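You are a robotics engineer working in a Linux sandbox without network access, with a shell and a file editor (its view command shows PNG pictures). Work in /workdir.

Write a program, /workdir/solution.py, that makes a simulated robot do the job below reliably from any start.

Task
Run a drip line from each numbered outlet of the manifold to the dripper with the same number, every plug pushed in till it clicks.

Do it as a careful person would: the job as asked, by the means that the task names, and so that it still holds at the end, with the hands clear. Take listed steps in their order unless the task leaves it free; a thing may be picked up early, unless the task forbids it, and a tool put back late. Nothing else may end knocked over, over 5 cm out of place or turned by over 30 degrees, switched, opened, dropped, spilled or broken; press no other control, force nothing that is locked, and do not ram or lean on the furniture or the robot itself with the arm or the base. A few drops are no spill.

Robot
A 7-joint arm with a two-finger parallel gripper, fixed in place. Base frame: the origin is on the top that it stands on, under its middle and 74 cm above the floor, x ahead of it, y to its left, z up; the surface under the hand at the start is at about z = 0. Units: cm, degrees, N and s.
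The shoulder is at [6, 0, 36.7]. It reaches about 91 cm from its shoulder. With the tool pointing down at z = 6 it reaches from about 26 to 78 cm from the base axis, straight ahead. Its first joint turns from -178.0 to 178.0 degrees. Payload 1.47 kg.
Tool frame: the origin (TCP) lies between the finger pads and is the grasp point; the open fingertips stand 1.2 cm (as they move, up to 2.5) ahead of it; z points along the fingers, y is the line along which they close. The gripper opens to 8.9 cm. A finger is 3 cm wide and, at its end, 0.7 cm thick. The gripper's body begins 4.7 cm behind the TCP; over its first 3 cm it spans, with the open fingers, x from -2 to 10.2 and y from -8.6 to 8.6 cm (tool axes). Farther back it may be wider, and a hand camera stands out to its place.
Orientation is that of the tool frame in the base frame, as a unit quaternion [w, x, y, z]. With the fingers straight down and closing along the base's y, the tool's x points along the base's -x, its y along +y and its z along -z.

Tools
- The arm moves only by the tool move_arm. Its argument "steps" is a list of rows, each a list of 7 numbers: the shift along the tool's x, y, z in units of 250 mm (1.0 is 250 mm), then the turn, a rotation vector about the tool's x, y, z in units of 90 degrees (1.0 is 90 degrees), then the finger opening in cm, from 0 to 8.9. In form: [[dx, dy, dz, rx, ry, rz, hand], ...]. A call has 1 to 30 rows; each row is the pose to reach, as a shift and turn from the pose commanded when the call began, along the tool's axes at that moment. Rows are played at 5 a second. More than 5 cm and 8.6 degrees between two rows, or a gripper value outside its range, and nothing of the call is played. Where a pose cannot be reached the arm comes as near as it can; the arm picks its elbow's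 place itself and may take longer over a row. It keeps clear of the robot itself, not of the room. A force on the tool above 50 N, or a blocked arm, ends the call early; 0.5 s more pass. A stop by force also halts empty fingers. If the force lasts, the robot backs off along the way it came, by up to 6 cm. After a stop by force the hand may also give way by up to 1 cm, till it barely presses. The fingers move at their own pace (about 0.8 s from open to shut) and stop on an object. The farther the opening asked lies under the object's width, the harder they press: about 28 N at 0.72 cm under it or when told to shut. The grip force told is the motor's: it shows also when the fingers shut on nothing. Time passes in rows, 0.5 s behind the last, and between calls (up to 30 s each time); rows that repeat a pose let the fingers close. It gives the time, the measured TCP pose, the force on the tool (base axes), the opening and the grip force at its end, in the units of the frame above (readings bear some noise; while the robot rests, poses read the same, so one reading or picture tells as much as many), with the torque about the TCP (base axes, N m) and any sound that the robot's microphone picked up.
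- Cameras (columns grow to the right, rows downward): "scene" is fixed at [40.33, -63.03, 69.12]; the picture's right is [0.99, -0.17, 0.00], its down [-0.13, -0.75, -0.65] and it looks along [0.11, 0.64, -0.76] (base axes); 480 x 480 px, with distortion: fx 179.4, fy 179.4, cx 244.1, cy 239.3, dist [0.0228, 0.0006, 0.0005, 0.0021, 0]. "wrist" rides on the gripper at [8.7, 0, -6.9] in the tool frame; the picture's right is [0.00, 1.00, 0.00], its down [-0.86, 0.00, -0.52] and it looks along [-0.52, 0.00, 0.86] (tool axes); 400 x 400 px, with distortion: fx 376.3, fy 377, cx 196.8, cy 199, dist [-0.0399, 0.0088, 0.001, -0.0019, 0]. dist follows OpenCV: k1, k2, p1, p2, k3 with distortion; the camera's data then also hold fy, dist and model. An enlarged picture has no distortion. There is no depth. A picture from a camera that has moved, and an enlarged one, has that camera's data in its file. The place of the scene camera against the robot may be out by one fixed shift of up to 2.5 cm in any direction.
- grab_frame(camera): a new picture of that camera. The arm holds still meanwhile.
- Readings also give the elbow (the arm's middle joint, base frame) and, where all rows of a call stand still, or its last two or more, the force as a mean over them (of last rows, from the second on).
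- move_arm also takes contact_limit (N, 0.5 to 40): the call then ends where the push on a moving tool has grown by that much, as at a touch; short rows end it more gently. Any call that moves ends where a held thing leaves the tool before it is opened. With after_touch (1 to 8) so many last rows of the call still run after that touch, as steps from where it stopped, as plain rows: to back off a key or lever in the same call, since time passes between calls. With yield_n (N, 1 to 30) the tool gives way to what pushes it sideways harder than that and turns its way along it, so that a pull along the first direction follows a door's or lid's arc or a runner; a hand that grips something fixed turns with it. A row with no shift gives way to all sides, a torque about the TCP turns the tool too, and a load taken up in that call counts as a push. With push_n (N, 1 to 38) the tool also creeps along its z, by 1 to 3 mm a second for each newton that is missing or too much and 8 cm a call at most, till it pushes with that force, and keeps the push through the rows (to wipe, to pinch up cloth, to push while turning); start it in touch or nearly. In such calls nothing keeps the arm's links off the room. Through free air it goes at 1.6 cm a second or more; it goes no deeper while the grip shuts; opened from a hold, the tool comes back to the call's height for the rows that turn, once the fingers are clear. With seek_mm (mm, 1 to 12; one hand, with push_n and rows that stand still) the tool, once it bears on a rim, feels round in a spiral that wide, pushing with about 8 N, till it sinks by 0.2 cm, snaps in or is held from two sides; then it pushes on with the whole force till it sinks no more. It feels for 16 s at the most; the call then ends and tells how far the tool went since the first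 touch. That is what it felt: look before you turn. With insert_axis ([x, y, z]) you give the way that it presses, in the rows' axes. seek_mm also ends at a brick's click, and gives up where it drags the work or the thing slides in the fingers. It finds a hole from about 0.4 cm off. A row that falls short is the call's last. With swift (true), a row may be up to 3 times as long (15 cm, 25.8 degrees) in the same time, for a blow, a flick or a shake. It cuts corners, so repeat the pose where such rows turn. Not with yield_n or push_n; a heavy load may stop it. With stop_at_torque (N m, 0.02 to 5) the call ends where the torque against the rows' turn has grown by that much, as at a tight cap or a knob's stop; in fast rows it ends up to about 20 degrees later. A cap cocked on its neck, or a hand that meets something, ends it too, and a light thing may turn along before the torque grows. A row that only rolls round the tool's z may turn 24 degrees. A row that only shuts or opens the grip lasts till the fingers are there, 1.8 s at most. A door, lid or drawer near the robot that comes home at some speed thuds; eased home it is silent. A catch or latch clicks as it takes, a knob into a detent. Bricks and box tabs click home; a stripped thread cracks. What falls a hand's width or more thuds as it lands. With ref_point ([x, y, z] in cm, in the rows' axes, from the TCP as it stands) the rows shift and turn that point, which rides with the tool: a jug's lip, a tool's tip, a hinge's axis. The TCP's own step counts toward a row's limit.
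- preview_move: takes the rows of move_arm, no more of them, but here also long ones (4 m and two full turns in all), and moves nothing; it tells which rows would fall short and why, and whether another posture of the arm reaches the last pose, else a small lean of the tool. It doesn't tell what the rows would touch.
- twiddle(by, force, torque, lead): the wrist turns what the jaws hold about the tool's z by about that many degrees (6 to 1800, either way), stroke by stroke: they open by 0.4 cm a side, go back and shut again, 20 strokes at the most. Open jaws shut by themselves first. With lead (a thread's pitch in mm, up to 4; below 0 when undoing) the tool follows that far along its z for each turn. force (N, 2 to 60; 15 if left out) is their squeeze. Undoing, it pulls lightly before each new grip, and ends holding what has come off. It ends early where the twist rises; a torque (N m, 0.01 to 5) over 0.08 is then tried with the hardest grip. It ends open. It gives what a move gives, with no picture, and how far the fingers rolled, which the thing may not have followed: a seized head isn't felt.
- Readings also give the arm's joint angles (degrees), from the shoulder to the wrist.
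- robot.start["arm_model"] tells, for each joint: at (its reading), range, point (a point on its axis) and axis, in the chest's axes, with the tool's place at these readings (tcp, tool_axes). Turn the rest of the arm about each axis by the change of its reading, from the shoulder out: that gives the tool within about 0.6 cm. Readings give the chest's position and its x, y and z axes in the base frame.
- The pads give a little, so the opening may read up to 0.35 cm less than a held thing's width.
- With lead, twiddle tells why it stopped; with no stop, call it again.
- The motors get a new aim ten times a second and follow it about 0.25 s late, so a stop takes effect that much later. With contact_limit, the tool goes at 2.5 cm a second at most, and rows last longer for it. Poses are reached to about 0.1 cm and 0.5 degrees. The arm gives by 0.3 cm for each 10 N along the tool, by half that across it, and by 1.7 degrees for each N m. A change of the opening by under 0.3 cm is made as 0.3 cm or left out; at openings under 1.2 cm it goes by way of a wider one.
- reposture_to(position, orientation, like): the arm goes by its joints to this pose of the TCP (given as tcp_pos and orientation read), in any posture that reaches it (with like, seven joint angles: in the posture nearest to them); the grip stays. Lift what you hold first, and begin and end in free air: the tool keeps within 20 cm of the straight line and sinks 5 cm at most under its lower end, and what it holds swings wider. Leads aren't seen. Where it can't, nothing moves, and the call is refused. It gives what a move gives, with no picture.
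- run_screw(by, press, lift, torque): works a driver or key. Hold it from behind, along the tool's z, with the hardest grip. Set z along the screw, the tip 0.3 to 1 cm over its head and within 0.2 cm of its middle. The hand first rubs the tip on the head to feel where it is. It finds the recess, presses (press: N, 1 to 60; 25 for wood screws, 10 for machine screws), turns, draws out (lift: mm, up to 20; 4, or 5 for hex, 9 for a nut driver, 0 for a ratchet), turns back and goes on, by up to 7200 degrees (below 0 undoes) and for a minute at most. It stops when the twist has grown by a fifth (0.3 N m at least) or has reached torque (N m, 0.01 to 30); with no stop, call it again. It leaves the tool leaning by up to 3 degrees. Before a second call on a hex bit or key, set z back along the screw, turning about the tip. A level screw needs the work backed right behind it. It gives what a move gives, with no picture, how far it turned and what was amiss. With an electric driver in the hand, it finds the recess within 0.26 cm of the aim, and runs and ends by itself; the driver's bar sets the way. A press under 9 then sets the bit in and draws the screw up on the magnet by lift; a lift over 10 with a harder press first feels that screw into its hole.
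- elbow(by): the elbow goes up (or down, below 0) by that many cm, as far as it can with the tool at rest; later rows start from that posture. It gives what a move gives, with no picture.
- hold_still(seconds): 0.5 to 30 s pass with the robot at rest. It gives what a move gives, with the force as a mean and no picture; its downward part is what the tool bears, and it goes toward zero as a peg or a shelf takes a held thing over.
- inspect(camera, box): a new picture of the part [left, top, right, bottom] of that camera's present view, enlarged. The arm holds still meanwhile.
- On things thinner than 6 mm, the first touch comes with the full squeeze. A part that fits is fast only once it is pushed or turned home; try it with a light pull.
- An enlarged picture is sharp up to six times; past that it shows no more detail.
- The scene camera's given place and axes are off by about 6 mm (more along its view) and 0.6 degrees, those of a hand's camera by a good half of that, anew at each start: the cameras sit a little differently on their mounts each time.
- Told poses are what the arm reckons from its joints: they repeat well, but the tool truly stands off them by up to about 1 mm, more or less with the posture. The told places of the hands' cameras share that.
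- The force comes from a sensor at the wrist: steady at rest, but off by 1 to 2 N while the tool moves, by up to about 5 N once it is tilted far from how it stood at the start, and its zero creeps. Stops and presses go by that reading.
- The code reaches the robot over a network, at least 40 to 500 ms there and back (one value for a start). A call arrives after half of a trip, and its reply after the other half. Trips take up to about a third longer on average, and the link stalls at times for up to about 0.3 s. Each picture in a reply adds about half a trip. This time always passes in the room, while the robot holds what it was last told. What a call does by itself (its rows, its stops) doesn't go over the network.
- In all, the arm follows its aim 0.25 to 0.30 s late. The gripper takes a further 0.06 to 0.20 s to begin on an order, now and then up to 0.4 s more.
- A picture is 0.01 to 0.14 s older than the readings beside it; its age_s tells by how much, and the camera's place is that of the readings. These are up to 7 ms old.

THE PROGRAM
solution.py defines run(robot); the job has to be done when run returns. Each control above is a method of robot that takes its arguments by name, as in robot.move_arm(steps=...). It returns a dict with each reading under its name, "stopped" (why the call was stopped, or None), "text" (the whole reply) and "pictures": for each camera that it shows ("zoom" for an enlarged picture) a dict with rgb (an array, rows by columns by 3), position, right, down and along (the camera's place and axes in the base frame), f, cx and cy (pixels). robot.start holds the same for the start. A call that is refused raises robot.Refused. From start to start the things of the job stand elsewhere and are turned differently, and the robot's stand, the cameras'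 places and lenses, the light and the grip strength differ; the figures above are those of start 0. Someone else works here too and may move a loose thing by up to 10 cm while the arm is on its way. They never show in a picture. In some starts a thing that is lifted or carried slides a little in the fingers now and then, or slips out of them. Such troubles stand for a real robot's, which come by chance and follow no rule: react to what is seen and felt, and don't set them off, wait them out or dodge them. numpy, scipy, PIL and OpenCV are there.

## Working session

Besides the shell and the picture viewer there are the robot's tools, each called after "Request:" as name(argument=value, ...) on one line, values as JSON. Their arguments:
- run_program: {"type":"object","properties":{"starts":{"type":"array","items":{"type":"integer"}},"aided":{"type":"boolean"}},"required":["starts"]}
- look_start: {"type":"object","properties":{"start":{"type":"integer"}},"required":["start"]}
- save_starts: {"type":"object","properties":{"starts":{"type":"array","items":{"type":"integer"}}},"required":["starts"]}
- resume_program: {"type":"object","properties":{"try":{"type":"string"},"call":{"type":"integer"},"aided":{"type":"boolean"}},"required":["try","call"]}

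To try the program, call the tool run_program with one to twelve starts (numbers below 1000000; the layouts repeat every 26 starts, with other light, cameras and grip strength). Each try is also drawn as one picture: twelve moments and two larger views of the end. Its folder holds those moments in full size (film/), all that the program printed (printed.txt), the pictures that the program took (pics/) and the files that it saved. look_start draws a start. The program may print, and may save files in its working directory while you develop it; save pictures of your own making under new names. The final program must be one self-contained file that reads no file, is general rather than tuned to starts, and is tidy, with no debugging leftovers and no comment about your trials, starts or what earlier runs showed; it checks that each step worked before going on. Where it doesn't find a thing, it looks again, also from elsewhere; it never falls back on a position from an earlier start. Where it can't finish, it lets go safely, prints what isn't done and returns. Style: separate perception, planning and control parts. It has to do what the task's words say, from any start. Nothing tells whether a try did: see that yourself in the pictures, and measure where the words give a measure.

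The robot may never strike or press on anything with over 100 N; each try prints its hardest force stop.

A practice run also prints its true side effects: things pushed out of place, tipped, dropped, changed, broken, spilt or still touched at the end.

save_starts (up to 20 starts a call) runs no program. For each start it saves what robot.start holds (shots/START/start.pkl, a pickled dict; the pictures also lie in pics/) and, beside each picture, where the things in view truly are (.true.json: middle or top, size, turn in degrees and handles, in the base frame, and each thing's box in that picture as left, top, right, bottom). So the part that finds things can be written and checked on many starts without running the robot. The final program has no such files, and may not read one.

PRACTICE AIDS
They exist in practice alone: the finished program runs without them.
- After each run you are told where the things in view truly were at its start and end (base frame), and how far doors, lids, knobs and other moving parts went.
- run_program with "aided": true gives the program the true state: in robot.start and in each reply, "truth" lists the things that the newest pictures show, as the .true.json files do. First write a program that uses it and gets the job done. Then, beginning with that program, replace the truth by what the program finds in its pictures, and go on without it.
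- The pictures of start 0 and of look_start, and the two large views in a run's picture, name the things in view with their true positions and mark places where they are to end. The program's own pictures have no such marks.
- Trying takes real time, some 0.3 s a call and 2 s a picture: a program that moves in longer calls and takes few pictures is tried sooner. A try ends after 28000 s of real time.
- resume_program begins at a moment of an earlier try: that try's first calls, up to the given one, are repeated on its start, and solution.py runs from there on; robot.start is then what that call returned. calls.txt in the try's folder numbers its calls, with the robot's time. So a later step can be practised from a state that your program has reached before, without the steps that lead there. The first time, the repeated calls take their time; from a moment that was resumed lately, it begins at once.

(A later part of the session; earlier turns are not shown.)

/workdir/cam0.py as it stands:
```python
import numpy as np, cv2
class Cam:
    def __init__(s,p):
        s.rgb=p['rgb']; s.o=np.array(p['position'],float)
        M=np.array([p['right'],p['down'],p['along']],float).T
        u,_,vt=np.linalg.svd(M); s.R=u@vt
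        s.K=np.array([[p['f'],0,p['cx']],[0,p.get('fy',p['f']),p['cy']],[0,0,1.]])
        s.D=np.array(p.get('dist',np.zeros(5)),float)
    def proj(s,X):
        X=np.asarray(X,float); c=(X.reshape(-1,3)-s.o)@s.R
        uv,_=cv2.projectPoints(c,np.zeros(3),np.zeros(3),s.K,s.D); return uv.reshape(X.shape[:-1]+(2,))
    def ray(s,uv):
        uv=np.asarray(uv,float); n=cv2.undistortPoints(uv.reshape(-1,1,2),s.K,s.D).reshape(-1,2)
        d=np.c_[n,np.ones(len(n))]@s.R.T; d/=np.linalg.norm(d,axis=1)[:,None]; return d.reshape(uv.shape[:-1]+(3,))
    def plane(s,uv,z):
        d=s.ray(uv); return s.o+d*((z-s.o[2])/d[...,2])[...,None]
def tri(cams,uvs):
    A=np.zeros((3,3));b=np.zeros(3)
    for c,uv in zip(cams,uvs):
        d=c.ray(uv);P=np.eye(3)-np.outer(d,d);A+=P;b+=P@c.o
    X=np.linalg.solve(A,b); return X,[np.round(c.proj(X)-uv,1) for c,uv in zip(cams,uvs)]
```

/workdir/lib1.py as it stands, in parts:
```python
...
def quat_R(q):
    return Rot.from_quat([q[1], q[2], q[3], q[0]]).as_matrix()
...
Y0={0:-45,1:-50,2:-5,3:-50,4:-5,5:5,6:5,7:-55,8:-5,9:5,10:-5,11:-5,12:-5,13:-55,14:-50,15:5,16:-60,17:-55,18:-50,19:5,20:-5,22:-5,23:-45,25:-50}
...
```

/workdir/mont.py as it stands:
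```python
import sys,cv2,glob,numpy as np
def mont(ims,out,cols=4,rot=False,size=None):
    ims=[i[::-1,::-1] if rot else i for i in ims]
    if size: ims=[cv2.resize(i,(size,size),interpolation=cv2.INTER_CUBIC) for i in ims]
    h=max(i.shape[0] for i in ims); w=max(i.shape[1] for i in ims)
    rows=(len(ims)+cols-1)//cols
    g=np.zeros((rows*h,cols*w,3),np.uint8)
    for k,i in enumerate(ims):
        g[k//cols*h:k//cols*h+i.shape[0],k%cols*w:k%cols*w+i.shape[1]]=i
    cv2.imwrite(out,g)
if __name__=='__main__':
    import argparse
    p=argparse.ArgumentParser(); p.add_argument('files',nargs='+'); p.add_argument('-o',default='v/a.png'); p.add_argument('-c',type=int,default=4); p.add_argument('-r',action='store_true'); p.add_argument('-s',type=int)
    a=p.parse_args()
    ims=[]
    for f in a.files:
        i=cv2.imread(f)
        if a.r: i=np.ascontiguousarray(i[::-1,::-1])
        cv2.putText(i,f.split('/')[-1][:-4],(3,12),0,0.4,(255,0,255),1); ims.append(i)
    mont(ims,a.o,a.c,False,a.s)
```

```bash
cd /workdir && cat > t_fing.py <<'E'
import pickle,glob,cv2,numpy as np
from cam0 import *
from lib1 import *
S=4
def template(side,full):
    v,u=np.mgrid[-5*S:28*S+1,-36*S:36*S+1]/S; w=-side*u
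    depth=np.minimum(v,(w+0.42*v)/np.hypot(1,0.42))
    keep=(v<24)&(w<14)
    if full: depth=np.minimum(depth,25+0.15*v-w); keep=v<24
    t=-np.clip(depth/(1.5 if full else 0.5),-1,1)*np.exp(-(depth/(4.0 if full else 2.0))**2)*keep
    return np.where(t>0,t/t[t>0].sum(),t/-t[t<0].sum()).astype(np.float32)
def corner(img,side,guess):
    u0,v0=int(guess[0])-62,int(guess[1])-35
    win=cv2.resize(img[v0:v0+95,u0:u0+124],None,fx=S,fy=S,interpolation=cv2.INTER_CUBIC)
    r=cv2.matchTemplate(win,template(side,True),cv2.TM_CCORR); _,m,_,(a,b)=cv2.minMaxLoc(r)
    r=cv2.matchTemplate(win,template(side,False),cv2.TM_CCORR); near=np.zeros(r.shape,np.uint8); cv2.circle(near,(a,b),3*S,1,-1)
    _,m,_,(a,b)=cv2.minMaxLoc(r,near)
    return np.array([u0+(a+36*S+.5)/S-.5,v0+(b+5*S+.5)/S-.5]),m
files=sorted(glob.glob('runs/01[12]_start*/log.pkl'),key=lambda f:int(f.split('start')[1].split('/')[0]))
R0=np.array([[0,1,0],[-.857,0,-.515],[-.515,0,.857]]).T
N=[]
for f in files:
    L=pickle.load(open(f,'rb')); l=[l for l in L if l['tag']=='finger'][0]; c=Cam(l['pic'])
    img=c.rgb[...,0].astype(np.float32)
    (a,ma),(b,mb)=corner(img,-1,(75,248)),corner(img,1,(323,248))
    n=cv2.undistortPoints(np.array([a,b]).reshape(-1,1,2),c.K,c.D).reshape(-1,2); N.append(n)
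    print(f.split('/')[1][4:],a,b,round(ma),round(mb))
N=np.array(N); pickle.dump(N,open('fing.pkl','wb'))
d=7.5/(N[:,1,0]-N[:,0,0]); mid=np.c_[N.mean(1),np.ones(len(N))]*d[:,None]
print(mid.mean(0),mid.std(0),R0@mid.mean(0)+[8.7,0,-6.99])
E
python3 t_fing.py
```

```text
start0 [ 71.38 249.62] [325.12 248.12] 88 54
start1 [ 69.62 254.12] [325.12 254.12] 85 81
start2 [ 80.88 247.12] [328.12 247.88] 93 82
start3 [ 82.38 235.88] [316.88 236.12] 84 82
start4 [ 78.88 252.62] [322.62 252.12] 30 40
start5 [ 74.88 253.62] [324.38 253.62] 98 92
start6 [ 76.12 254.38] [333.88 254.38] 81 70
start7 [ 68.38 250.62] [319.88 249.88] 27 85
start8 [ 62.62 239.88] [311.38 239.62] 92 96
start9 [ 76.38 259.12] [326.88 258.38] 92 49
start10 [ 79.12 248.88] [325.38 249.88] 55 69
start11 [ 71.88 237.62] [309.88 237.12] 110 57
start12 [ 78.62 261.38] [320.12 261.88] 77 43
start13 [ 55.88 242.12] [302.88 241.12] 42 56
start14 [ 74.62 247.88] [317.88 246.88] 59 92
start15 [ 80.62 251.38] [310.62 250.62] 93 85
start16 [ 62.62 259.88] [320.12 259.62] 50 48
start17 [ 52.38 239.62] [322.88 239.62] 34 74
start18 [ 65.38 238.62] [308.38 237.88] 51 95
start19 [ 69.62 250.12] [315.38 250.62] 70 53
start20 [ 81.38 247.38] [329.62 247.38] 69 96
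start22 [ 89.62 256.62] [338.88 257.12] 85 56
start23 [ 77.88 247.38] [334.88 246.62] 66 109
start25 [ 61.62 247.12] [318.62 251.12] 24 54
[ 0.01  1.5  11.31] [0.23 0.21 0.38] [1.59 0.01 1.93]
```

```bash
cd /workdir && cat > t_v.py <<'E'
import pickle,sys,cv2,numpy as np,glob
from mont import mont
ims=[]
files=sorted(glob.glob('runs/01[12]_start*/log.pkl'),key=lambda f:int(f.split('start')[1].split('/')[0]))
for k,f in enumerate(files[:24:2]):
  L=pickle.load(open(f,'rb'))
  l=[l for l in L if l['tag']=='front'][k%5]
  ims.append(np.ascontiguousarray(l['pic']['rgb'][::-1,::-1,::-1]))
print(l['pic']['position'],l['pic']['along'])
mont(ims,'v/a.png',cols=4)
E
python3 t_v.py
```

```text
[ 56.17 -31.42  25.01] [-0.6824  0.0009 -0.731 ]
```

View /workdir/v/a.png

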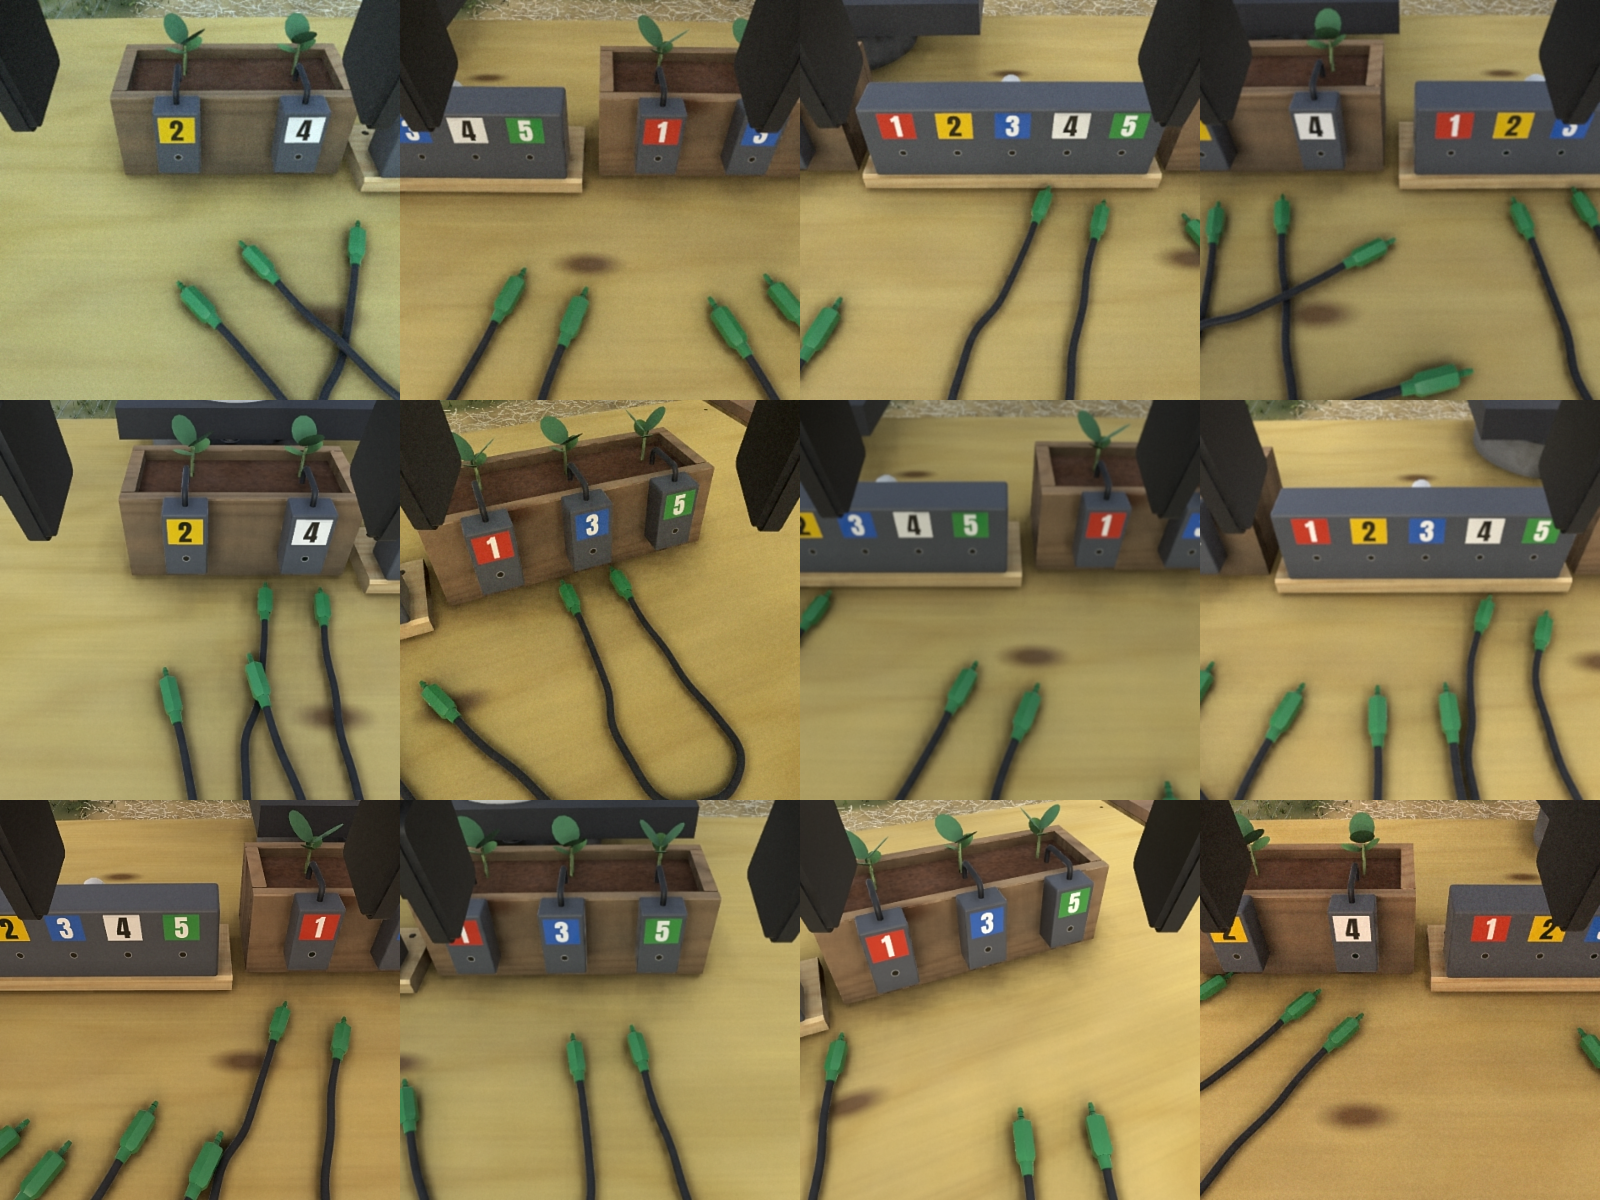

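```bash
cd /workdir && cat > src/a_head.py <<'E'
"""Run a drip line from each outlet of the manifold to the dripper with the same number.

The hand camera reads the numbered sockets once. Then, plug by plug, the program maps the table,
follows the lines, takes a plug, lines it up with its hole and pushes until it clicks.
Lengths are in cm, angles in degrees and forces in N, all in the base frame unless told otherwise.
"""
from dataclasses import dataclass, field
from itertools import combinations

import cv2
import numpy as np
from scipy.optimize import least_squares, linear_sum_assignment
from scipy.spatial import cKDTree
from scipy.spatial.transform import Rotation

# ======================================================================================
# Dimensions of the robot and of the parts
# ======================================================================================

SHOULDER = np.array([6.0, 0.0, 36.7])
ARM_LENGTH = 64.9                   # shoulder to wrist centre, stretched
WRIST_BACK, WRIST_SIDE = 24.7, 7.6  # wrist centre from the TCP: against the tool's z, and across it
WIDE_OPEN = 8.9
FINGER_REACH = 2.53                 # fingertips ahead of the TCP at small openings
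FINGER_WIDTH = 3.0
FINGER_THICKNESS = 0.8
CAMERA_PLACE = np.array([8.7, 0.0, -7.0])   # tool frame
CAMERA_TILT = 31.0                  # between the camera's axis and the tool's z
MARK_GAP = 6.0                      # opening at which the fingertips serve as calibration marks
MARK = np.array([1.59, 3.75, 1.93])         # outer fingertip corner at that opening, tool frame

PLUG_LENGTH = 4.6
PLUG_RADIUS = 0.7
PLUG_PROFILE = ((-2.3, 0.14), (-1.35, 0.2), (-1.3, 0.6), (1.1, 0.65), (1.15, 0.45), (2.3, 0.38))
SEATED_DEPTH = 1.05                 # middle of a clicked plug in front of the socket's face
TUBE_RADIUS = 0.28
TUBE_LENGTH = 38.0                  # between the tails of a line's two plugs
LABEL_WIDTH = 2.85
HOLE_BELOW_LABEL = 2.8
HOLE_RADIUS = 0.27
UP = np.array([0.0, 0.0, 1.0])


# ======================================================================================
# Geometry
# ======================================================================================

def unit(v):
    return v / np.linalg.norm(v, axis=-1, keepdims=True)


def heading(yaw):
    """The level unit vector at this angle from the base's x."""
    return np.array([np.cos(np.radians(yaw)), np.sin(np.radians(yaw)), 0.0])


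def yaw_of(v):
    return float(np.degrees(np.arctan2(v[1], v[0])))


def wrap(angle):
    return (angle + 180.0) % 360.0 - 180.0


def turn_vector(matrix):
    return Rotation.from_matrix(matrix).as_rotvec(degrees=True)


def tool_axes(yaw, pitch=0.0, roll=0.0):
    """Fingers down and the tool's x along yaw; pitch leans the fingers to -x, roll to its left."""
    lean = Rotation.from_euler("ZXY", [yaw, roll, pitch], degrees=True).as_matrix()
    return lean @ np.diag([1.0, -1.0, -1.0])


class View:
    """A picture together with its camera; shift corrects the camera's place (base axes)."""

    def __init__(self, picture, shift=0.0):
        self.rgb = np.asarray(picture["rgb"], np.float32)
        self.origin = np.asarray(picture["position"], float) + shift
        u, _, vt = np.linalg.svd(np.array([picture["right"], picture["down"], picture["along"]]).T)
        self.axes = u @ vt
        self.focal = np.array([picture["f"], picture.get("fy") or picture["f"]], float)
        self.centre = np.array([picture["cx"], picture["cy"]], float)
        dist = picture.get("dist")
        self.dist = np.zeros(5) if dist is None else np.asarray(dist, float)

    def project(self, points):
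        local = (np.asarray(points, float) - self.origin) @ self.axes
        x, y = (np.clip(local[..., k] / np.maximum(local[..., 2], 1e-3), -2, 2) for k in (0, 1))
        k1, k2, p1, p2 = self.dist[:4]
        r2 = x * x + y * y
        radial = 1 + k1 * r2 + k2 * r2 * r2
        bent = np.stack([x * radial + 2 * p1 * x * y + p2 * (r2 + 2 * x * x),
                         y * radial + 2 * p2 * x * y + p1 * (r2 + 2 * y * y)], -1)
        return bent * self.focal + self.centre

    def ray(self, pixels):
        pixels = np.asarray(pixels, float)
        matrix = np.array([[self.focal[0], 0, self.centre[0]], [0, self.focal[1], self.centre[1]], [0, 0, 1]])
        flat = cv2.undistortPoints(pixels.reshape(-1, 1, 2), matrix, self.dist).reshape(-1, 2)
        return unit(np.c_[flat, np.ones(len(flat))] @ self.axes.T).reshape(pixels.shape[:-1] + (3,))

    def on_plane(self, pixels, point, normal):
        ray = self.ray(pixels)
        return self.origin + ray * (((point - self.origin) @ normal) / (ray @ normal))[..., None]

    def sample(self, points):
        """Colours at a grid of points in the room."""
        pixels = self.project(points).astype(np.float32)
        return cv2.remap(self.rgb, pixels, None, cv2.INTER_CUBIC, borderMode=cv2.BORDER_REPLICATE)

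    def margin(self, points):
        """How many pixels inside the picture the points lie."""
        pixels = self.project(points)
        return np.minimum(pixels, np.array(self.rgb.shape[1::-1]) - 1 - pixels).min(-1)


def meet(origins, rays):
    """The point nearest to all the rays."""
    across = np.eye(3) - rays[:, :, None] * rays[:, None, :]
    return np.linalg.solve(across.sum(0), np.einsum("nij,nj->i", across, origins))


def patch_grid(centre, right, up, half_width, half_height, step):
    """Points of a flat patch, laid out as the pixels of a picture."""
    across = np.arange(-half_width, half_width + step / 2, step)
    down = np.arange(half_height, -half_height - step / 2, -step)
    return centre + across[None, :, None] * right + down[:, None, None] * up

E
cat > src/b_sockets.py <<'E'

# ======================================================================================
# Perception: the hand camera's mount
# ======================================================================================

def fingertip_template(side, whole, zoom):
    """Edge filter for a fingertip's outline: all of it, or only its outer corner."""
    v, u = np.mgrid[-5 * zoom:28 * zoom + 1, -36 * zoom:36 * zoom + 1] / zoom
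    inward = -side * u
    depth = np.minimum(v, (inward + 0.42 * v) / np.hypot(1, 0.42))
    if whole:
        depth = np.minimum(depth, 25 + 0.15 * v - inward)
    soft, band = (1.5, 4.0) if whole else (0.5, 2.0)
    weight = -np.clip(depth / soft, -1, 1) * np.exp(-(depth / band) ** 2) * (v < 24) * (whole | (inward < 14))
    return (weight / np.where(weight > 0, weight[weight > 0].sum(), -weight[weight < 0].sum())).astype(np.float32)


def find_fingertip(brightness, side, guess):
    """Pixel of a fingertip's outer corner, and the contrast of its edges."""
    zoom = 4
    padded = np.pad(brightness, 70, mode="edge")
    left, top = int(guess[0]) - 62, int(guess[1]) - 35
    window = padded[top + 70:top + 165, left + 70:left + 194]
    window = cv2.resize(window, None, fx=zoom, fy=zoom, interpolation=cv2.INTER_CUBIC)
    rough = cv2.matchTemplate(window, fingertip_template(side, True, zoom), cv2.TM_CCORR)
    near = cv2.circle(np.zeros(rough.shape, np.uint8), cv2.minMaxLoc(rough)[3], 3 * zoom, 1, -1)
    fine = cv2.matchTemplate(window, fingertip_template(side, False, zoom), cv2.TM_CCORR)
    _, contrast, _, best = cv2.minMaxLoc(fine, near)
    return np.array([left + 36, top + 5]) + (np.array(best) + 0.5) / zoom - 0.5, contrast


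def mount_error(views, axes):
    """Where the camera truly sits against its told place (tool frame), from the fingertips.

    The views differ only in their background, so their brightest pixels show the bare fingers.
    axes is the tool's orientation in the last view. Gives None if the fingertips are unclear.
    """
    view = views[-1]
    brightness = np.max([v.rgb[..., 0] / np.median(v.rgb[..., 0]) for v in views], axis=0)
    marks = np.array([MARK * [1, side, 1] for side in (-1, 1)])
    guesses = view.project(view.origin + (marks - CAMERA_PLACE) @ axes.T)
    found = [find_fingertip(brightness, side, guess) for side, guess in zip((-1, 1), guesses)]
    pixels = np.array([pixel for pixel, _ in found])
    if min(contrast for _, contrast in found) < 0.25 or abs(pixels[0, 1] - pixels[1, 1]) > 4:
        return None
    return meet(marks, view.ray(pixels) @ axes) - CAMERA_PLACE


# ======================================================================================
# Perception: numbered sockets
# ======================================================================================

LABEL_COLOURS = {
    "red": lambda r, g, b: r - g,
    "yellow": lambda r, g, b: np.minimum(r, g) - b,
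    "blue": lambda r, g, b: b - r,
    "green": lambda r, g, b: 1.5 * (g - np.maximum(r, b)),
    "white": lambda r, g, b: np.minimum(np.minimum(r, g), b) - 70,
}


@dataclass
class Sighting:
    """One label in one picture."""
    colour: str
    origin: np.ndarray
    ray: np.ndarray
    place: np.ndarray       # rough, from the label's apparent size
    digit: np.ndarray       # the squared-up digit, zero mean and unit norm
    quality: float


@dataclass(eq=False)
class Socket:
    colour: str
    digit: np.ndarray
    hole: np.ndarray
    normal: np.ndarray      # out of the face
    clicked: bool = False


def read_label(view, colour, strength, contour):
    """A Sighting if the outline is that of an upright label with a digit on a dark face."""
    hull = cv2.convexHull(contour)[:, 0].astype(float)
    if not 200 < cv2.contourArea(hull.astype(np.float32)) < 4000 or hull.min() < 3 or hull.max() > len(view.rgb) - 4:
        return None
    facing, right = heading(0), heading(90)
    rays = view.ray(hull)
    if rays[:, 0].max() > -0.2:
        return None
    flat = rays[:, 1:] / -rays[:, :1]
    flat = flat * LABEL_WIDTH / np.ptp(flat[:, 0]), LABEL_WIDTH / np.ptp(flat[:, 0])
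    (outline, distance), moments = flat, cv2.moments(flat[0].astype(np.float32))
    height = np.ptp(outline[:, 1])
    fill = moments["m00"] / (LABEL_WIDTH * height)
    offset = np.array([-distance, moments["m10"] / moments["m00"], moments["m01"] / moments["m00"]])
    place = view.origin + offset
    if fill < 0.8 or not 0.7 < height / LABEL_WIDTH < 1.05 or not 3.5 < place[2] < 12:
        return None
    inside = view.sample(patch_grid(place, right, UP, 1.0, 0.95, 0.1))
    ink = strength(*inside.transpose(2, 0, 1))
    below = view.sample(patch_grid(place - 1.85 * UP + 0.0 * facing, right, UP, 0.8, 0.2, 0.1)).mean((0, 1))
    paper = np.median(ink[:, [0, 1, -2, -1]])
    if not 0.1 < np.mean(ink < 0.55 * paper) < 0.6 or strength(*below) > 0.45 * paper or np.ptp(below) > 0.45 * below.max():
        return None
    digit = ink - ink.mean()
    return Sighting(colour, view.origin, unit(offset), place, digit / np.linalg.norm(digit), fill)


def find_labels(view):
    """All labels in a picture taken from the front."""
    zoom = 3
    smooth = cv2.resize(cv2.GaussianBlur(view.rgb, (0, 0), 0.6), None, fx=zoom, fy=zoom, interpolation=cv2.INTER_CUBIC)
    found = []
    for colour, strength in LABEL_COLOURS.items():
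        level = strength(*smooth.transpose(2, 0, 1))
        for threshold in (30, 45, 60, 80, 100, 125):
            contours, _ = cv2.findContours((level > threshold).astype(np.uint8), cv2.RETR_EXTERNAL, cv2.CHAIN_APPROX_SIMPLE)
            outlines = [((c + 0.5) / zoom - 0.5).astype(np.float32) for c in contours if len(c) > 12]
            found += filter(None, (read_label(view, colour, strength, outline) for outline in outlines))
    labels = []
    for sighting in sorted(found, key=lambda s: -s.quality):
        if all(np.linalg.norm(sighting.ray - other.ray) > 0.04 for other in labels):
            labels.append(sighting)
    return labels


def locate_sockets(sightings):
    """Sockets, ordered along y, from labels that were seen from at least two places."""
    groups = []
    for sighting in sorted(sightings, key=lambda s: -s.quality):
        for group in groups:
            if group[0].colour == sighting.colour and np.linalg.norm(group[0].place - sighting.place) < 6:
                group.append(sighting)
                break
        else:
            groups.append([sighting])
    sockets = []
    for group in groups:
        origins, rays = np.array([s.origin for s in group]), np.array([s.ray for s in group])
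        if (rays @ rays.T).min() < np.cos(np.radians(8)):
            hole = meet(origins, rays) - HOLE_BELOW_LABEL * UP
            digit = np.mean([s.digit for s in group], axis=0)
            sockets.append(Socket(group[0].colour, digit / np.linalg.norm(digit), hole, heading(0)))
    if len(sockets) > 2:
        straighten_row(sockets)
    return sorted(sockets, key=lambda s: s.hole[1])


def straighten_row(sockets):
    """Give the sockets the direction of their row, and smooth those that lie in it."""
    holes = np.array([s.hole for s in sockets])
    slope = np.median([(a[0] - b[0]) / (a[1] - b[1]) for a, b in combinations(holes, 2) if abs(a[1] - b[1]) > 2])
    normal = unit(np.array([1.0, -slope, 0.0]))
    depth, height = np.median(holes @ normal), np.median(holes[:, 2])
    for socket in sockets:
        socket.normal = normal
        off = (socket.hole @ normal - depth) * normal + (socket.hole[2] - height) * UP
        if np.linalg.norm(off) < 0.8:
            socket.hole = socket.hole - off


def pair_sockets(sockets):
    """Pairs of sockets whose labels bear the same digit on the same colour."""
    likeness = [(np.sum(a.digit * b.digit), a, b) for a, b in combinations(sockets, 2) if a.colour == b.colour]
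    pairs, used = [], set()
    for score, a, b in sorted(likeness, key=lambda item: -item[0]):
        if score > 0.5 and a not in used and b not in used:
            pairs.append((a, b))
            used |= {a, b}
    return pairs

E
cat > build.sh <<'E'
#!/bin/bash
cd /workdir; cat src/[a-y]_*.py > sol.py
E
chmod +x build.sh; ./build.sh
cat > t_sock.py <<'E'
import pickle,glob,time
from sol import *
from lib1 import quat_R,Y0
np.set_printoptions(precision=2,suppress=True,linewidth=200)
files=sorted(glob.glob('runs/01[12]_start*/log.pkl'),key=lambda f:int(f.split('start')[1].split('/')[0]))
E=[]
for f in files:
    L=pickle.load(open(f,'rb')); st=int(f.split('start')[1].split('/')[0])
    l=[l for l in L if l['tag']=='finger'][0]
    e=mount_error([View(l['pic'])],quat_R(l['state']['orientation']))
    S=[];t=time.time()
    for l in L:
        if l['tag']=='front': S+=find_labels(View(l['pic'],0 if e is None else quat_R(l['state']['orientation'])@e))
    so=locate_sockets(S); P=pair_sockets(so); H=np.array([s.hole for s in so])
    off=np.array([0,10,20.8,25.4,30,34.6,39.2,50,58,66])+Y0[st]; dy=np.array([(h[1]-off)[np.argmin(abs(h[1]-off))] for h in H])
    print(st,e,len(S),''.join(s.colour[0] for s in so),np.array([np.sum(a.digit*b.digit) for a,b in P]),np.median(H,0)[[0,2]],'dy %.2f %.2f'%(dy.mean(),dy.std()),'%.2f'%yaw_of(so[0].normal),'%.1fs'%(time.time()-t))
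    if e is not None: E.append(np.r_[e,np.median(H,0)[[0,2]],dy.mean()])
E=np.array(E); print(np.median(E,0),E.std(0)); print(np.corrcoef(E.T))
E
python3 t_sock.py
```

```text
0 [-0.12 -0.05  0.23] 17 wrybwgr [1.   0.99] [31.67  4.45] dy 0.03 0.01 0.15 0.4s
1 [-0.04 -0.    0.36] 16 wrywgr [1. 1.] [31.73  4.47] dy -0.01 0.01 -0.05 0.3s
2 [ 0.02 -0.25 -0.03] 17 wrywgr [1. 1.] [31.66  4.43] dy 0.07 0.01 0.04 0.4s
3 [ 0.1  -0.11 -0.72] 14 ywrbw [0.96] [31.58  4.46] dy -0.17 0.38 0.06 0.3s
4 None 16 wrywgr [1. 1.] [31.38  4.47] dy 0.09 0.01 -0.16 0.4s
5 [ 0.11 -0.07  0.14] 19 ywrybwg [1.  0.9] [31.52  4.41] dy -0.05 0.02 0.48 0.4s
6 [-0.1  -0.24  0.44] 17 wrybwgr [1. 1.] [31.52  4.49] dy 0.07 0.01 -0.01 0.3s
7 None 16 rybwr [1.] [31.89  4.7 ] dy 0.06 0.03 0.31 0.4s
8 [-0.22  0.3  -0.11] 16 wrywgr [1.   0.99] [31.65  4.45] dy -0.10 0.01 -0.23 0.3s
9 [ 0.21 -0.14  0.26] 17 ywrybw [0.93 0.92] [31.66  4.41] dy -0.09 0.01 0.02 0.3s
10 [ 0.1  -0.17 -0.04] 17 wrwg [0.92] [31.69  4.38] dy -0.46 0.92 0.55 0.3s
11 [ 0.04  0.18 -0.55] 15 wrywr [1. 1.] [31.63  4.37] dy 0.00 0.02 0.06 0.4s
12 [ 0.58 -0.12 -0.  ] 18 ywrybwgr [1.   1.   0.98] [31.66  4.37] dy 0.14 0.01 0.02 0.3s
13 [-0.11  0.52 -0.13] 16 wrywgr [1.   0.99] [31.33  4.21] dy -0.04 0.02 -0.29 0.4s
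14 [ 0.13 -0.   -0.19] 16 wrywgr [1. 1.] [31.54  4.38] dy 0.17 0.01 0.04 0.4s
15 [ 0.67  0.04 -0.65] 19 wrybwgr [1.   0.99] [31.48  4.19] dy -0.13 0.01 0.07 0.4s
16 [0.03 0.17 0.5 ] 18 wrybwgr [1.   0.98] [31.45  4.15] dy -0.15 0.02 0.18 0.4s
17 None 16 wrywgr [1. 1.] [32.52  4.74] dy 0.41 0.06 0.01 0.4s
18 [-0.09  0.31 -0.34] 15 wybgb [1.] [31.66  4.5 ] dy -0.04 0.01 0.08 0.4s
19 [ 0.14  0.15 -0.04] 18 ywrywgr [1.   0.99 0.91] [31.56  4.49] dy 0.13 0.03 0.29 0.4s
20 [-0.02 -0.29  0.  ] 16 wrwg [0.94] [31.38  4.29] dy 0.32 0.48 -1.29 0.4s
22 [ 0.2  -0.54  0.19] 18 wrybwg [0.92] [31.52  4.52] dy 0.01 0.01 -0.09 0.3s
23 [-0.27 -0.29  0.3 ] 17 wrybwgr [1.   0.99] [31.73  4.24] dy -0.03 0.02 0.05 0.4s
25 None 17 wrybwgr [0.92 0.88] [31.9   4.51] dy 0.39 0.02 -0.13 0.3s
[ 0.03 -0.06 -0.02 31.61  4.41 -0.02] [0.23 0.24 0.34 0.11 0.11 0.16]
[[ 1.   -0.17 -0.34 -0.12 -0.16 -0.01]
 [-0.17  1.   -0.33 -0.19 -0.24 -0.15]
 [-0.34 -0.33  1.    0.08  0.03  0.13]
 [-0.12 -0.19  0.08  1.    0.46 -0.26]
 [-0.16 -0.24  0.03  0.46  1.    0.11]
 [-0.01 -0.15  0.13 -0.26  0.11  1.  ]]
```

```bash
cd /workdir && cat > t_sock2.py <<'E'
import pickle,glob,time
from sol import *
from mont import mont
np.set_printoptions(precision=2,suppress=True,linewidth=200)
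ims=[]
for f in ['runs/011_start3','runs/011_start10','runs/012_start20']:
    L=pickle.load(open(f+'/log.pkl','rb'))
    for l in L:
        if l['tag']=='front':
            v=View(l['pic']); im=np.ascontiguousarray(l['pic']['rgb'][::-1,::-1,::-1])
            for s in find_labels(v):
                u=399-v.project(s.place); cv2.circle(im,tuple(u.astype(int)),3,(255,0,255),-1); cv2.putText(im,'%s%.2f'%(s.colour[0],s.quality),(int(u[0])-20,int(u[1])-22),0,0.4,(0,255,255))
                cv2.putText(im,'%.1f'%(s.place[2]),(int(u[0])-15,int(u[1])+55),0,0.4,(0,255,255))
            ims.append(im[40:220])
mont(ims,'v/a.png',cols=3)
E
python3 t_sock2.py
```

```text
(no output)
```

View /workdir/v/a.png

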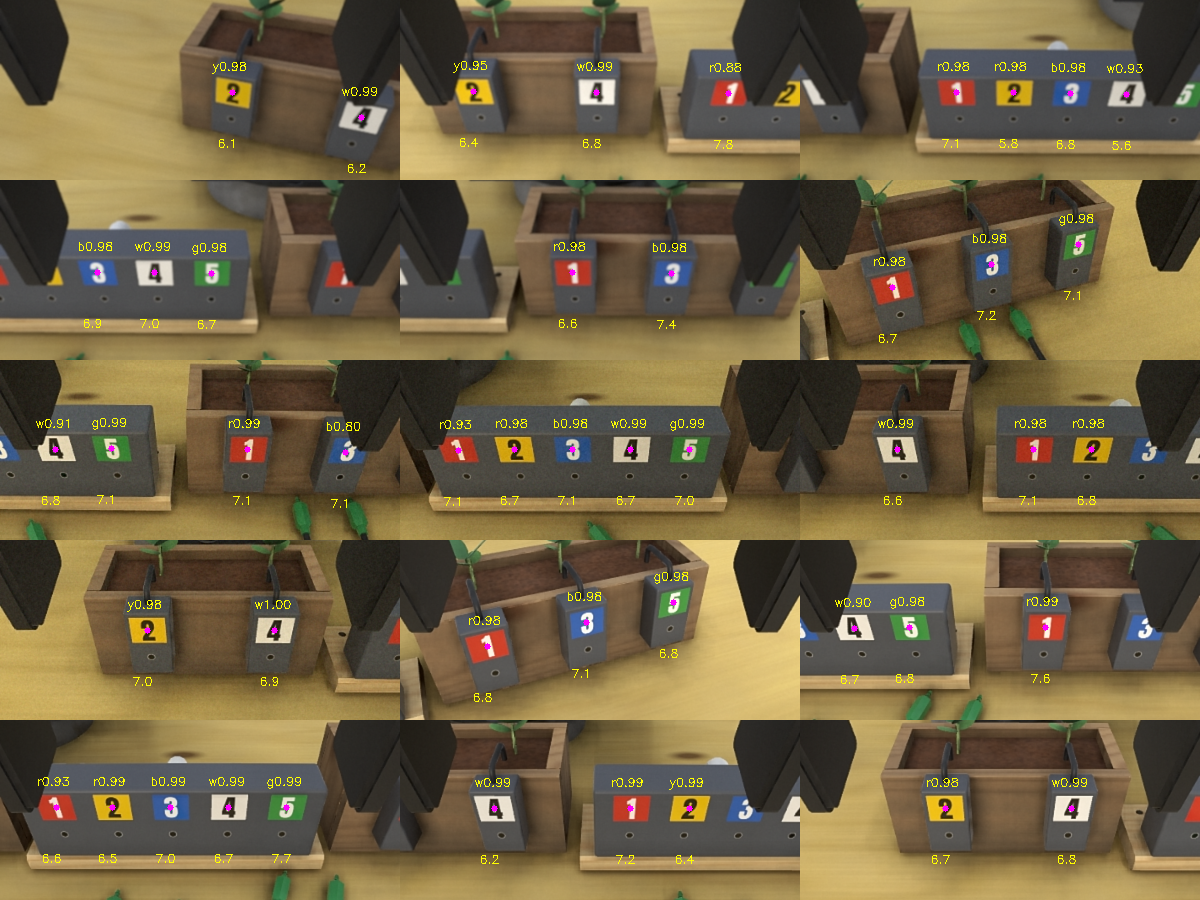

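```bash
cd /workdir && python3 - <<'E'
import re
s=open('src/b_sockets.py').read()
a=s.index('def read_label'); b=s.index('def find_labels')
s=s[:a]+'''def read_label(view, colour, contour):
    """A Sighting if the outline is that of an upright label with a digit on a dark face."""
    hull = cv2.convexHull(contour)[:, 0]
    if not 200 < cv2.contourArea(hull) < 4000 or hull.min() < 3 or hull.max() > len(view.rgb) - 4:
        return None
    rays = view.ray(hull)
    if rays[:, 0].max() > -0.2:
        return None
    slopes = rays[:, 1:] / -rays[:, :1]
    distance = LABEL_WIDTH / np.ptp(slopes[:, 0])
    moments = cv2.moments((slopes * distance).astype(np.float32))
    height = np.ptp(slopes[:, 1]) * distance
    fill = moments["m00"] / (LABEL_WIDTH * height)
    offset = np.array([-distance, moments["m10"] / moments["m00"], moments["m01"] / moments["m00"]])
    place = view.origin + offset
    if fill < 0.92 or not 0.7 < height / LABEL_WIDTH < 1.05 or not 3.5 < place[2] < 12:
        return None
    strength = LABEL_COLOURS[colour]
    inside = view.sample(patch_grid(place, heading(90), UP, 1.0, 0.95, 0.1))
    face = view.sample(patch_grid(place - 1.85 * UP, heading(90), UP, 0.8, 0.2, 0.1)).mean((0, 1))
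    paper = np.median(inside[:, [0, 1, -2, -1]], axis=(0, 1))
    ink = strength(*inside.transpose(2, 0, 1))
    right_colour = strength(*paper) >= max(other(*paper) for other in LABEL_COLOURS.values())
    grey_face = strength(*face) < 0.45 * strength(*paper) and np.ptp(face) < 0.45 * face.max()
    if not (right_colour and grey_face and 0.1 < np.mean(ink < 0.55 * strength(*paper)) < 0.6):
        return None
    digit = ink - ink.mean()
    return Sighting(colour, view.origin, unit(offset), place, digit / np.linalg.norm(digit), fill)


'''+s[b:]
s=s.replace('read_label(view, colour, strength, outline)','read_label(view, colour, outline)')
open('src/b_sockets.py','w').write(s)
E
cat > src/c_table.py <<'E'

# ======================================================================================
# Perception: plugs and lines on the table
# ======================================================================================

def disc(radius):
    return cv2.getStructuringElement(cv2.MORPH_ELLIPSE, (2 * radius + 1, 2 * radius + 1))


class TableMap:
    """The table from above, as shares of green plug and of black tube in each cell.

    All views must have been taken from one place. Things are mapped to where they appear on a
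    level plane at the height of a lying plug.
    """

    def __init__(self, views, low, high, step):
        self.low, self.step, self.eye = np.array(low, float), step, views[0].origin
        x, y = (np.arange(low[k], high[k], step) for k in (0, 1))
        grid = np.stack(np.broadcast_arrays(x[:, None], y[None, :], PLUG_RADIUS), -1)
        margins = np.array([view.margin(grid) for view in views])
        shares = np.array([self.shares(view.sample(grid)) for view in views])
        self.seen = margins.max(0) > 0
        self.green, self.tube, self.open = np.take_along_axis(shares, margins.argmax(0)[None, None], 0)[0] * self.seen

    def shares(self, rgb):
        """Plug, tube and bare top, each from 0 to 1, judged against the top's own colour nearby."""
        rgb = cv2.GaussianBlur(rgb, (0, 0), 0.7)
        top = cv2.morphologyEx(cv2.GaussianBlur(rgb[..., 0], (0, 0), 0.2 / self.step), cv2.MORPH_CLOSE, disc(round(1.6 / self.step)))
        top = np.maximum(cv2.GaussianBlur(top, (0, 0), 0.3 / self.step), 1.0)
        bright = rgb[..., 0] >= np.percentile(rgb[..., 0], 60)
        red, green, _ = np.median(rgb[bright], axis=0)
        plug = (rgb[..., 1] / green - rgb[..., 0] / red) * red / np.maximum(top, 0.6 * red)
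        plug = np.clip((plug - 0.1) / 0.25, 0, 1) * (rgb[..., 1] > 1.15 * rgb[..., 2])
        tube = np.clip((1 - rgb[..., 0] / top - 0.3) / 0.35, 0, 1) * (1 - plug)
        return plug, tube, np.clip((top / red - 0.45) / 0.2, 0, 1)

    def cell(self, points):
        """(column, row) of level points."""
        return ((np.asarray(points)[..., :2] - self.low) / self.step)[..., ::-1]

    def point(self, cell):
        return self.low + np.asarray(cell)[..., ::-1] * self.step

    def at(self, layer, points):
        """A layer's values at level points; zero off the map."""
        cells = np.rint(self.cell(points)).astype(int)
        inside = (cells >= 0).all(-1) & (cells < layer.shape[::-1]).all(-1)
        cells = np.where(inside[..., None], cells, 0)
        return layer[cells[..., 1], cells[..., 0]] * inside

    def appears(self, point):
        """Where a raised point shows on the map."""
        return (self.eye + (point - self.eye) * (self.eye[2] - PLUG_RADIUS) / (self.eye[2] - point[2]))[:2]


@dataclass(eq=False)
class Plug:
    """A plug as it shows on a TableMap; yaw points from its tip to its tail."""
    middle: np.ndarray
    yaw: float
    cover: float = 1.0      # the share of its outline that is green
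    socket: Socket = None   # where it sits, if it isn't loose

    def along(self, distance):
        return self.middle + distance * heading(self.yaw)[:2]


def plug_outline(along, across, soft):
    """1 inside a plug, 0 outside, for points given along and across its axis."""
    half_width = np.interp(along, *zip(*PLUG_PROFILE))
    depth = np.minimum(half_width - np.abs(across), PLUG_LENGTH / 2 - np.abs(along))
    return np.clip(0.5 + depth / soft, 0, 1)


def plug_frame(points, middle, yaw):
    offset = points - middle
    return offset @ heading(yaw)[:2], offset @ heading(yaw + 90)[:2]


def match_plug(green, tube, step):
    """Cell, yaw and score of the best plug, with its tube behind it, in two windows of a map."""
    reach = round(3.6 / step)
    points = np.stack(np.mgrid[-reach:reach + 1, -reach:reach + 1], -1) * step
    best = (None, 0.0, -1.0)
    for yaw in range(-180, 180, 10):
        along, across = plug_frame(points, 0.0, yaw)
        body = plug_outline(along, across, 0.25)
        rim = cv2.dilate(body, disc(round(0.35 / step))) - body
        stub = (np.abs(across) < 0.25) * ((along > 2.5) & (along < 3.5))
        score = cv2.filter2D(green, -1, (body - 0.35 * rim) / body.sum(), borderType=cv2.BORDER_CONSTANT)
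        score += cv2.filter2D(tube, -1, 0.2 * stub / stub.sum(), borderType=cv2.BORDER_CONSTANT)
        _, top, _, cell = cv2.minMaxLoc(score)
        if top > best[2]:
            best = (np.array(cell), float(yaw), top)
    return best


def refine_plug(table, green, middle, yaw):
    """The plug whose outline fits the green cells round a rough pose best."""
    span = np.arange(-3.0, 3.01, table.step)
    points = table.point(np.rint(table.cell(middle + np.stack(np.meshgrid(span, span), -1).reshape(-1, 2))))
    along, across = plug_frame(points, middle, yaw)
    points = points[(np.abs(along) < 2.9) & (np.abs(across) < 1.0)]
    seen, hidden = table.at(green, points), table.at(table.tube, points)

    def misfit(pose):
        model = plug_outline(*plug_frame(points, pose[:2], pose[2]), 0.3)
        return (model - seen) * np.where(model > seen, 1 - 0.6 * hidden, 1.0)

    pose = least_squares(misfit, np.r_[middle, yaw], x_scale=[1, 1, 30], diff_step=1e-4, max_nfev=15).x
    model = plug_outline(*plug_frame(points, pose[:2], pose[2]), 0.3)
    return Plug(pose[:2], wrap(pose[2]), float(model @ seen / max(model.sum(), 1e-6)))


def erase_plug(table, green, plug, grow=1.15):
    points = table.point(np.stack(np.mgrid[:green.shape[0], :green.shape[1]][::-1], -1))
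    along, across = plug_frame(points, plug.middle, plug.yaw)
    green[plug_outline(along / grow, across / grow, 0.2) > 0] = 0


def find_plugs(table, green):
    """Loose plugs in a green layer of the map; the layer is used up."""
    plugs = []
    count, _, boxes, _ = cv2.connectedComponentsWithStats(cv2.dilate((green > 0.5).astype(np.uint8), disc(round(0.5 / table.step))))
    pad = round(1.5 / table.step)
    for left, top, width, height, _ in boxes[1:]:
        corner = np.maximum([left - pad, top - pad], 0)
        window = np.s_[corner[1]:top + height + pad, corner[0]:left + width + pad]
        for _ in range(6):
            if green[window].sum() * table.step ** 2 < 1.5:
                break
            cell, yaw, score = match_plug(green[window], table.tube[window], table.step)
            if score < 0.4:
                break
            plug = refine_plug(table, green, table.point(cell + corner), yaw)
            erase_plug(table, green, plug)
            if plug.cover > 0.4:
                plugs.append(plug)
    return plugs

E
./build.sh
cat > t_map.py <<'E'
import pickle,glob,time,sys
from sol import *
from mont import mont
np.set_printoptions(precision=2,suppress=True,linewidth=200)
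ims=[]
for f,ks in [('runs/011_start0',[0,2]),('runs/011_start11',[1]),('runs/013_start3',[3,5,7]),('runs/013_start0',[4,6])]:
    L=[l for l in pickle.load(open(f+'/log.pkl','rb')) if l['tag']=='top']
    for k in ks:
        v=View(L[k]['pic']); t=time.time()
        m=TableMap([v],[26,v.origin[1]-25],[76,v.origin[1]+25],0.125)
        g=m.green.copy(); g[:int(3/0.125)]=0; g[int(44/.125):]=0
        P=find_plugs(m,g)
        im=np.dstack([m.tube*255,m.green*255,m.tube*255+m.open*40]).clip(0,255).astype(np.uint8)
        for p in P:
            cv2.line(im,tuple(m.cell(p.along(-2.3)).astype(int)),tuple(m.cell(p.along(2.3)).astype(int)),(0,0,255),1); cv2.circle(im,tuple(m.cell(p.along(2.3)).astype(int)),3,(0,255,255))
        ims+=[v.sample(patch_grid(np.array([51,v.origin[1],.7]),heading(90),heading(180),24.9,24.9,0.125))[...,::-1].clip(0,255).astype(np.uint8),im]
        print(time.time()-t,[round(p.cover,2) for p in P])
mont(ims,'v/a.png',cols=4)
E
python3 t_map.py
```

```text
0.6708920001983643 [0.92, 0.9, 0.91, 0.92, 0.88, 0.92]
0.5418879985809326 [0.88, 0.92, 0.94, 0.89, 0.89]
0.7210128307342529 [0.62, 0.9, 0.89, 0.88, 0.9, 0.78, 0.89]
0.5410928726196289 [0.92, 0.88, 0.88, 0.87, 0.87]
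0.4825422763824463 [0.41, 0.91, 0.92, 0.92, 0.93, 0.91, 0.76]
0.4810936450958252 [0.91, 0.93, 0.88, 0.9, 0.89, 0.86]
0.48329901695251465 [0.7, 0.93, 0.96, 0.94, 0.93, 0.51]
0.24883270263671875 [0.44, 0.97, 0.92]
```

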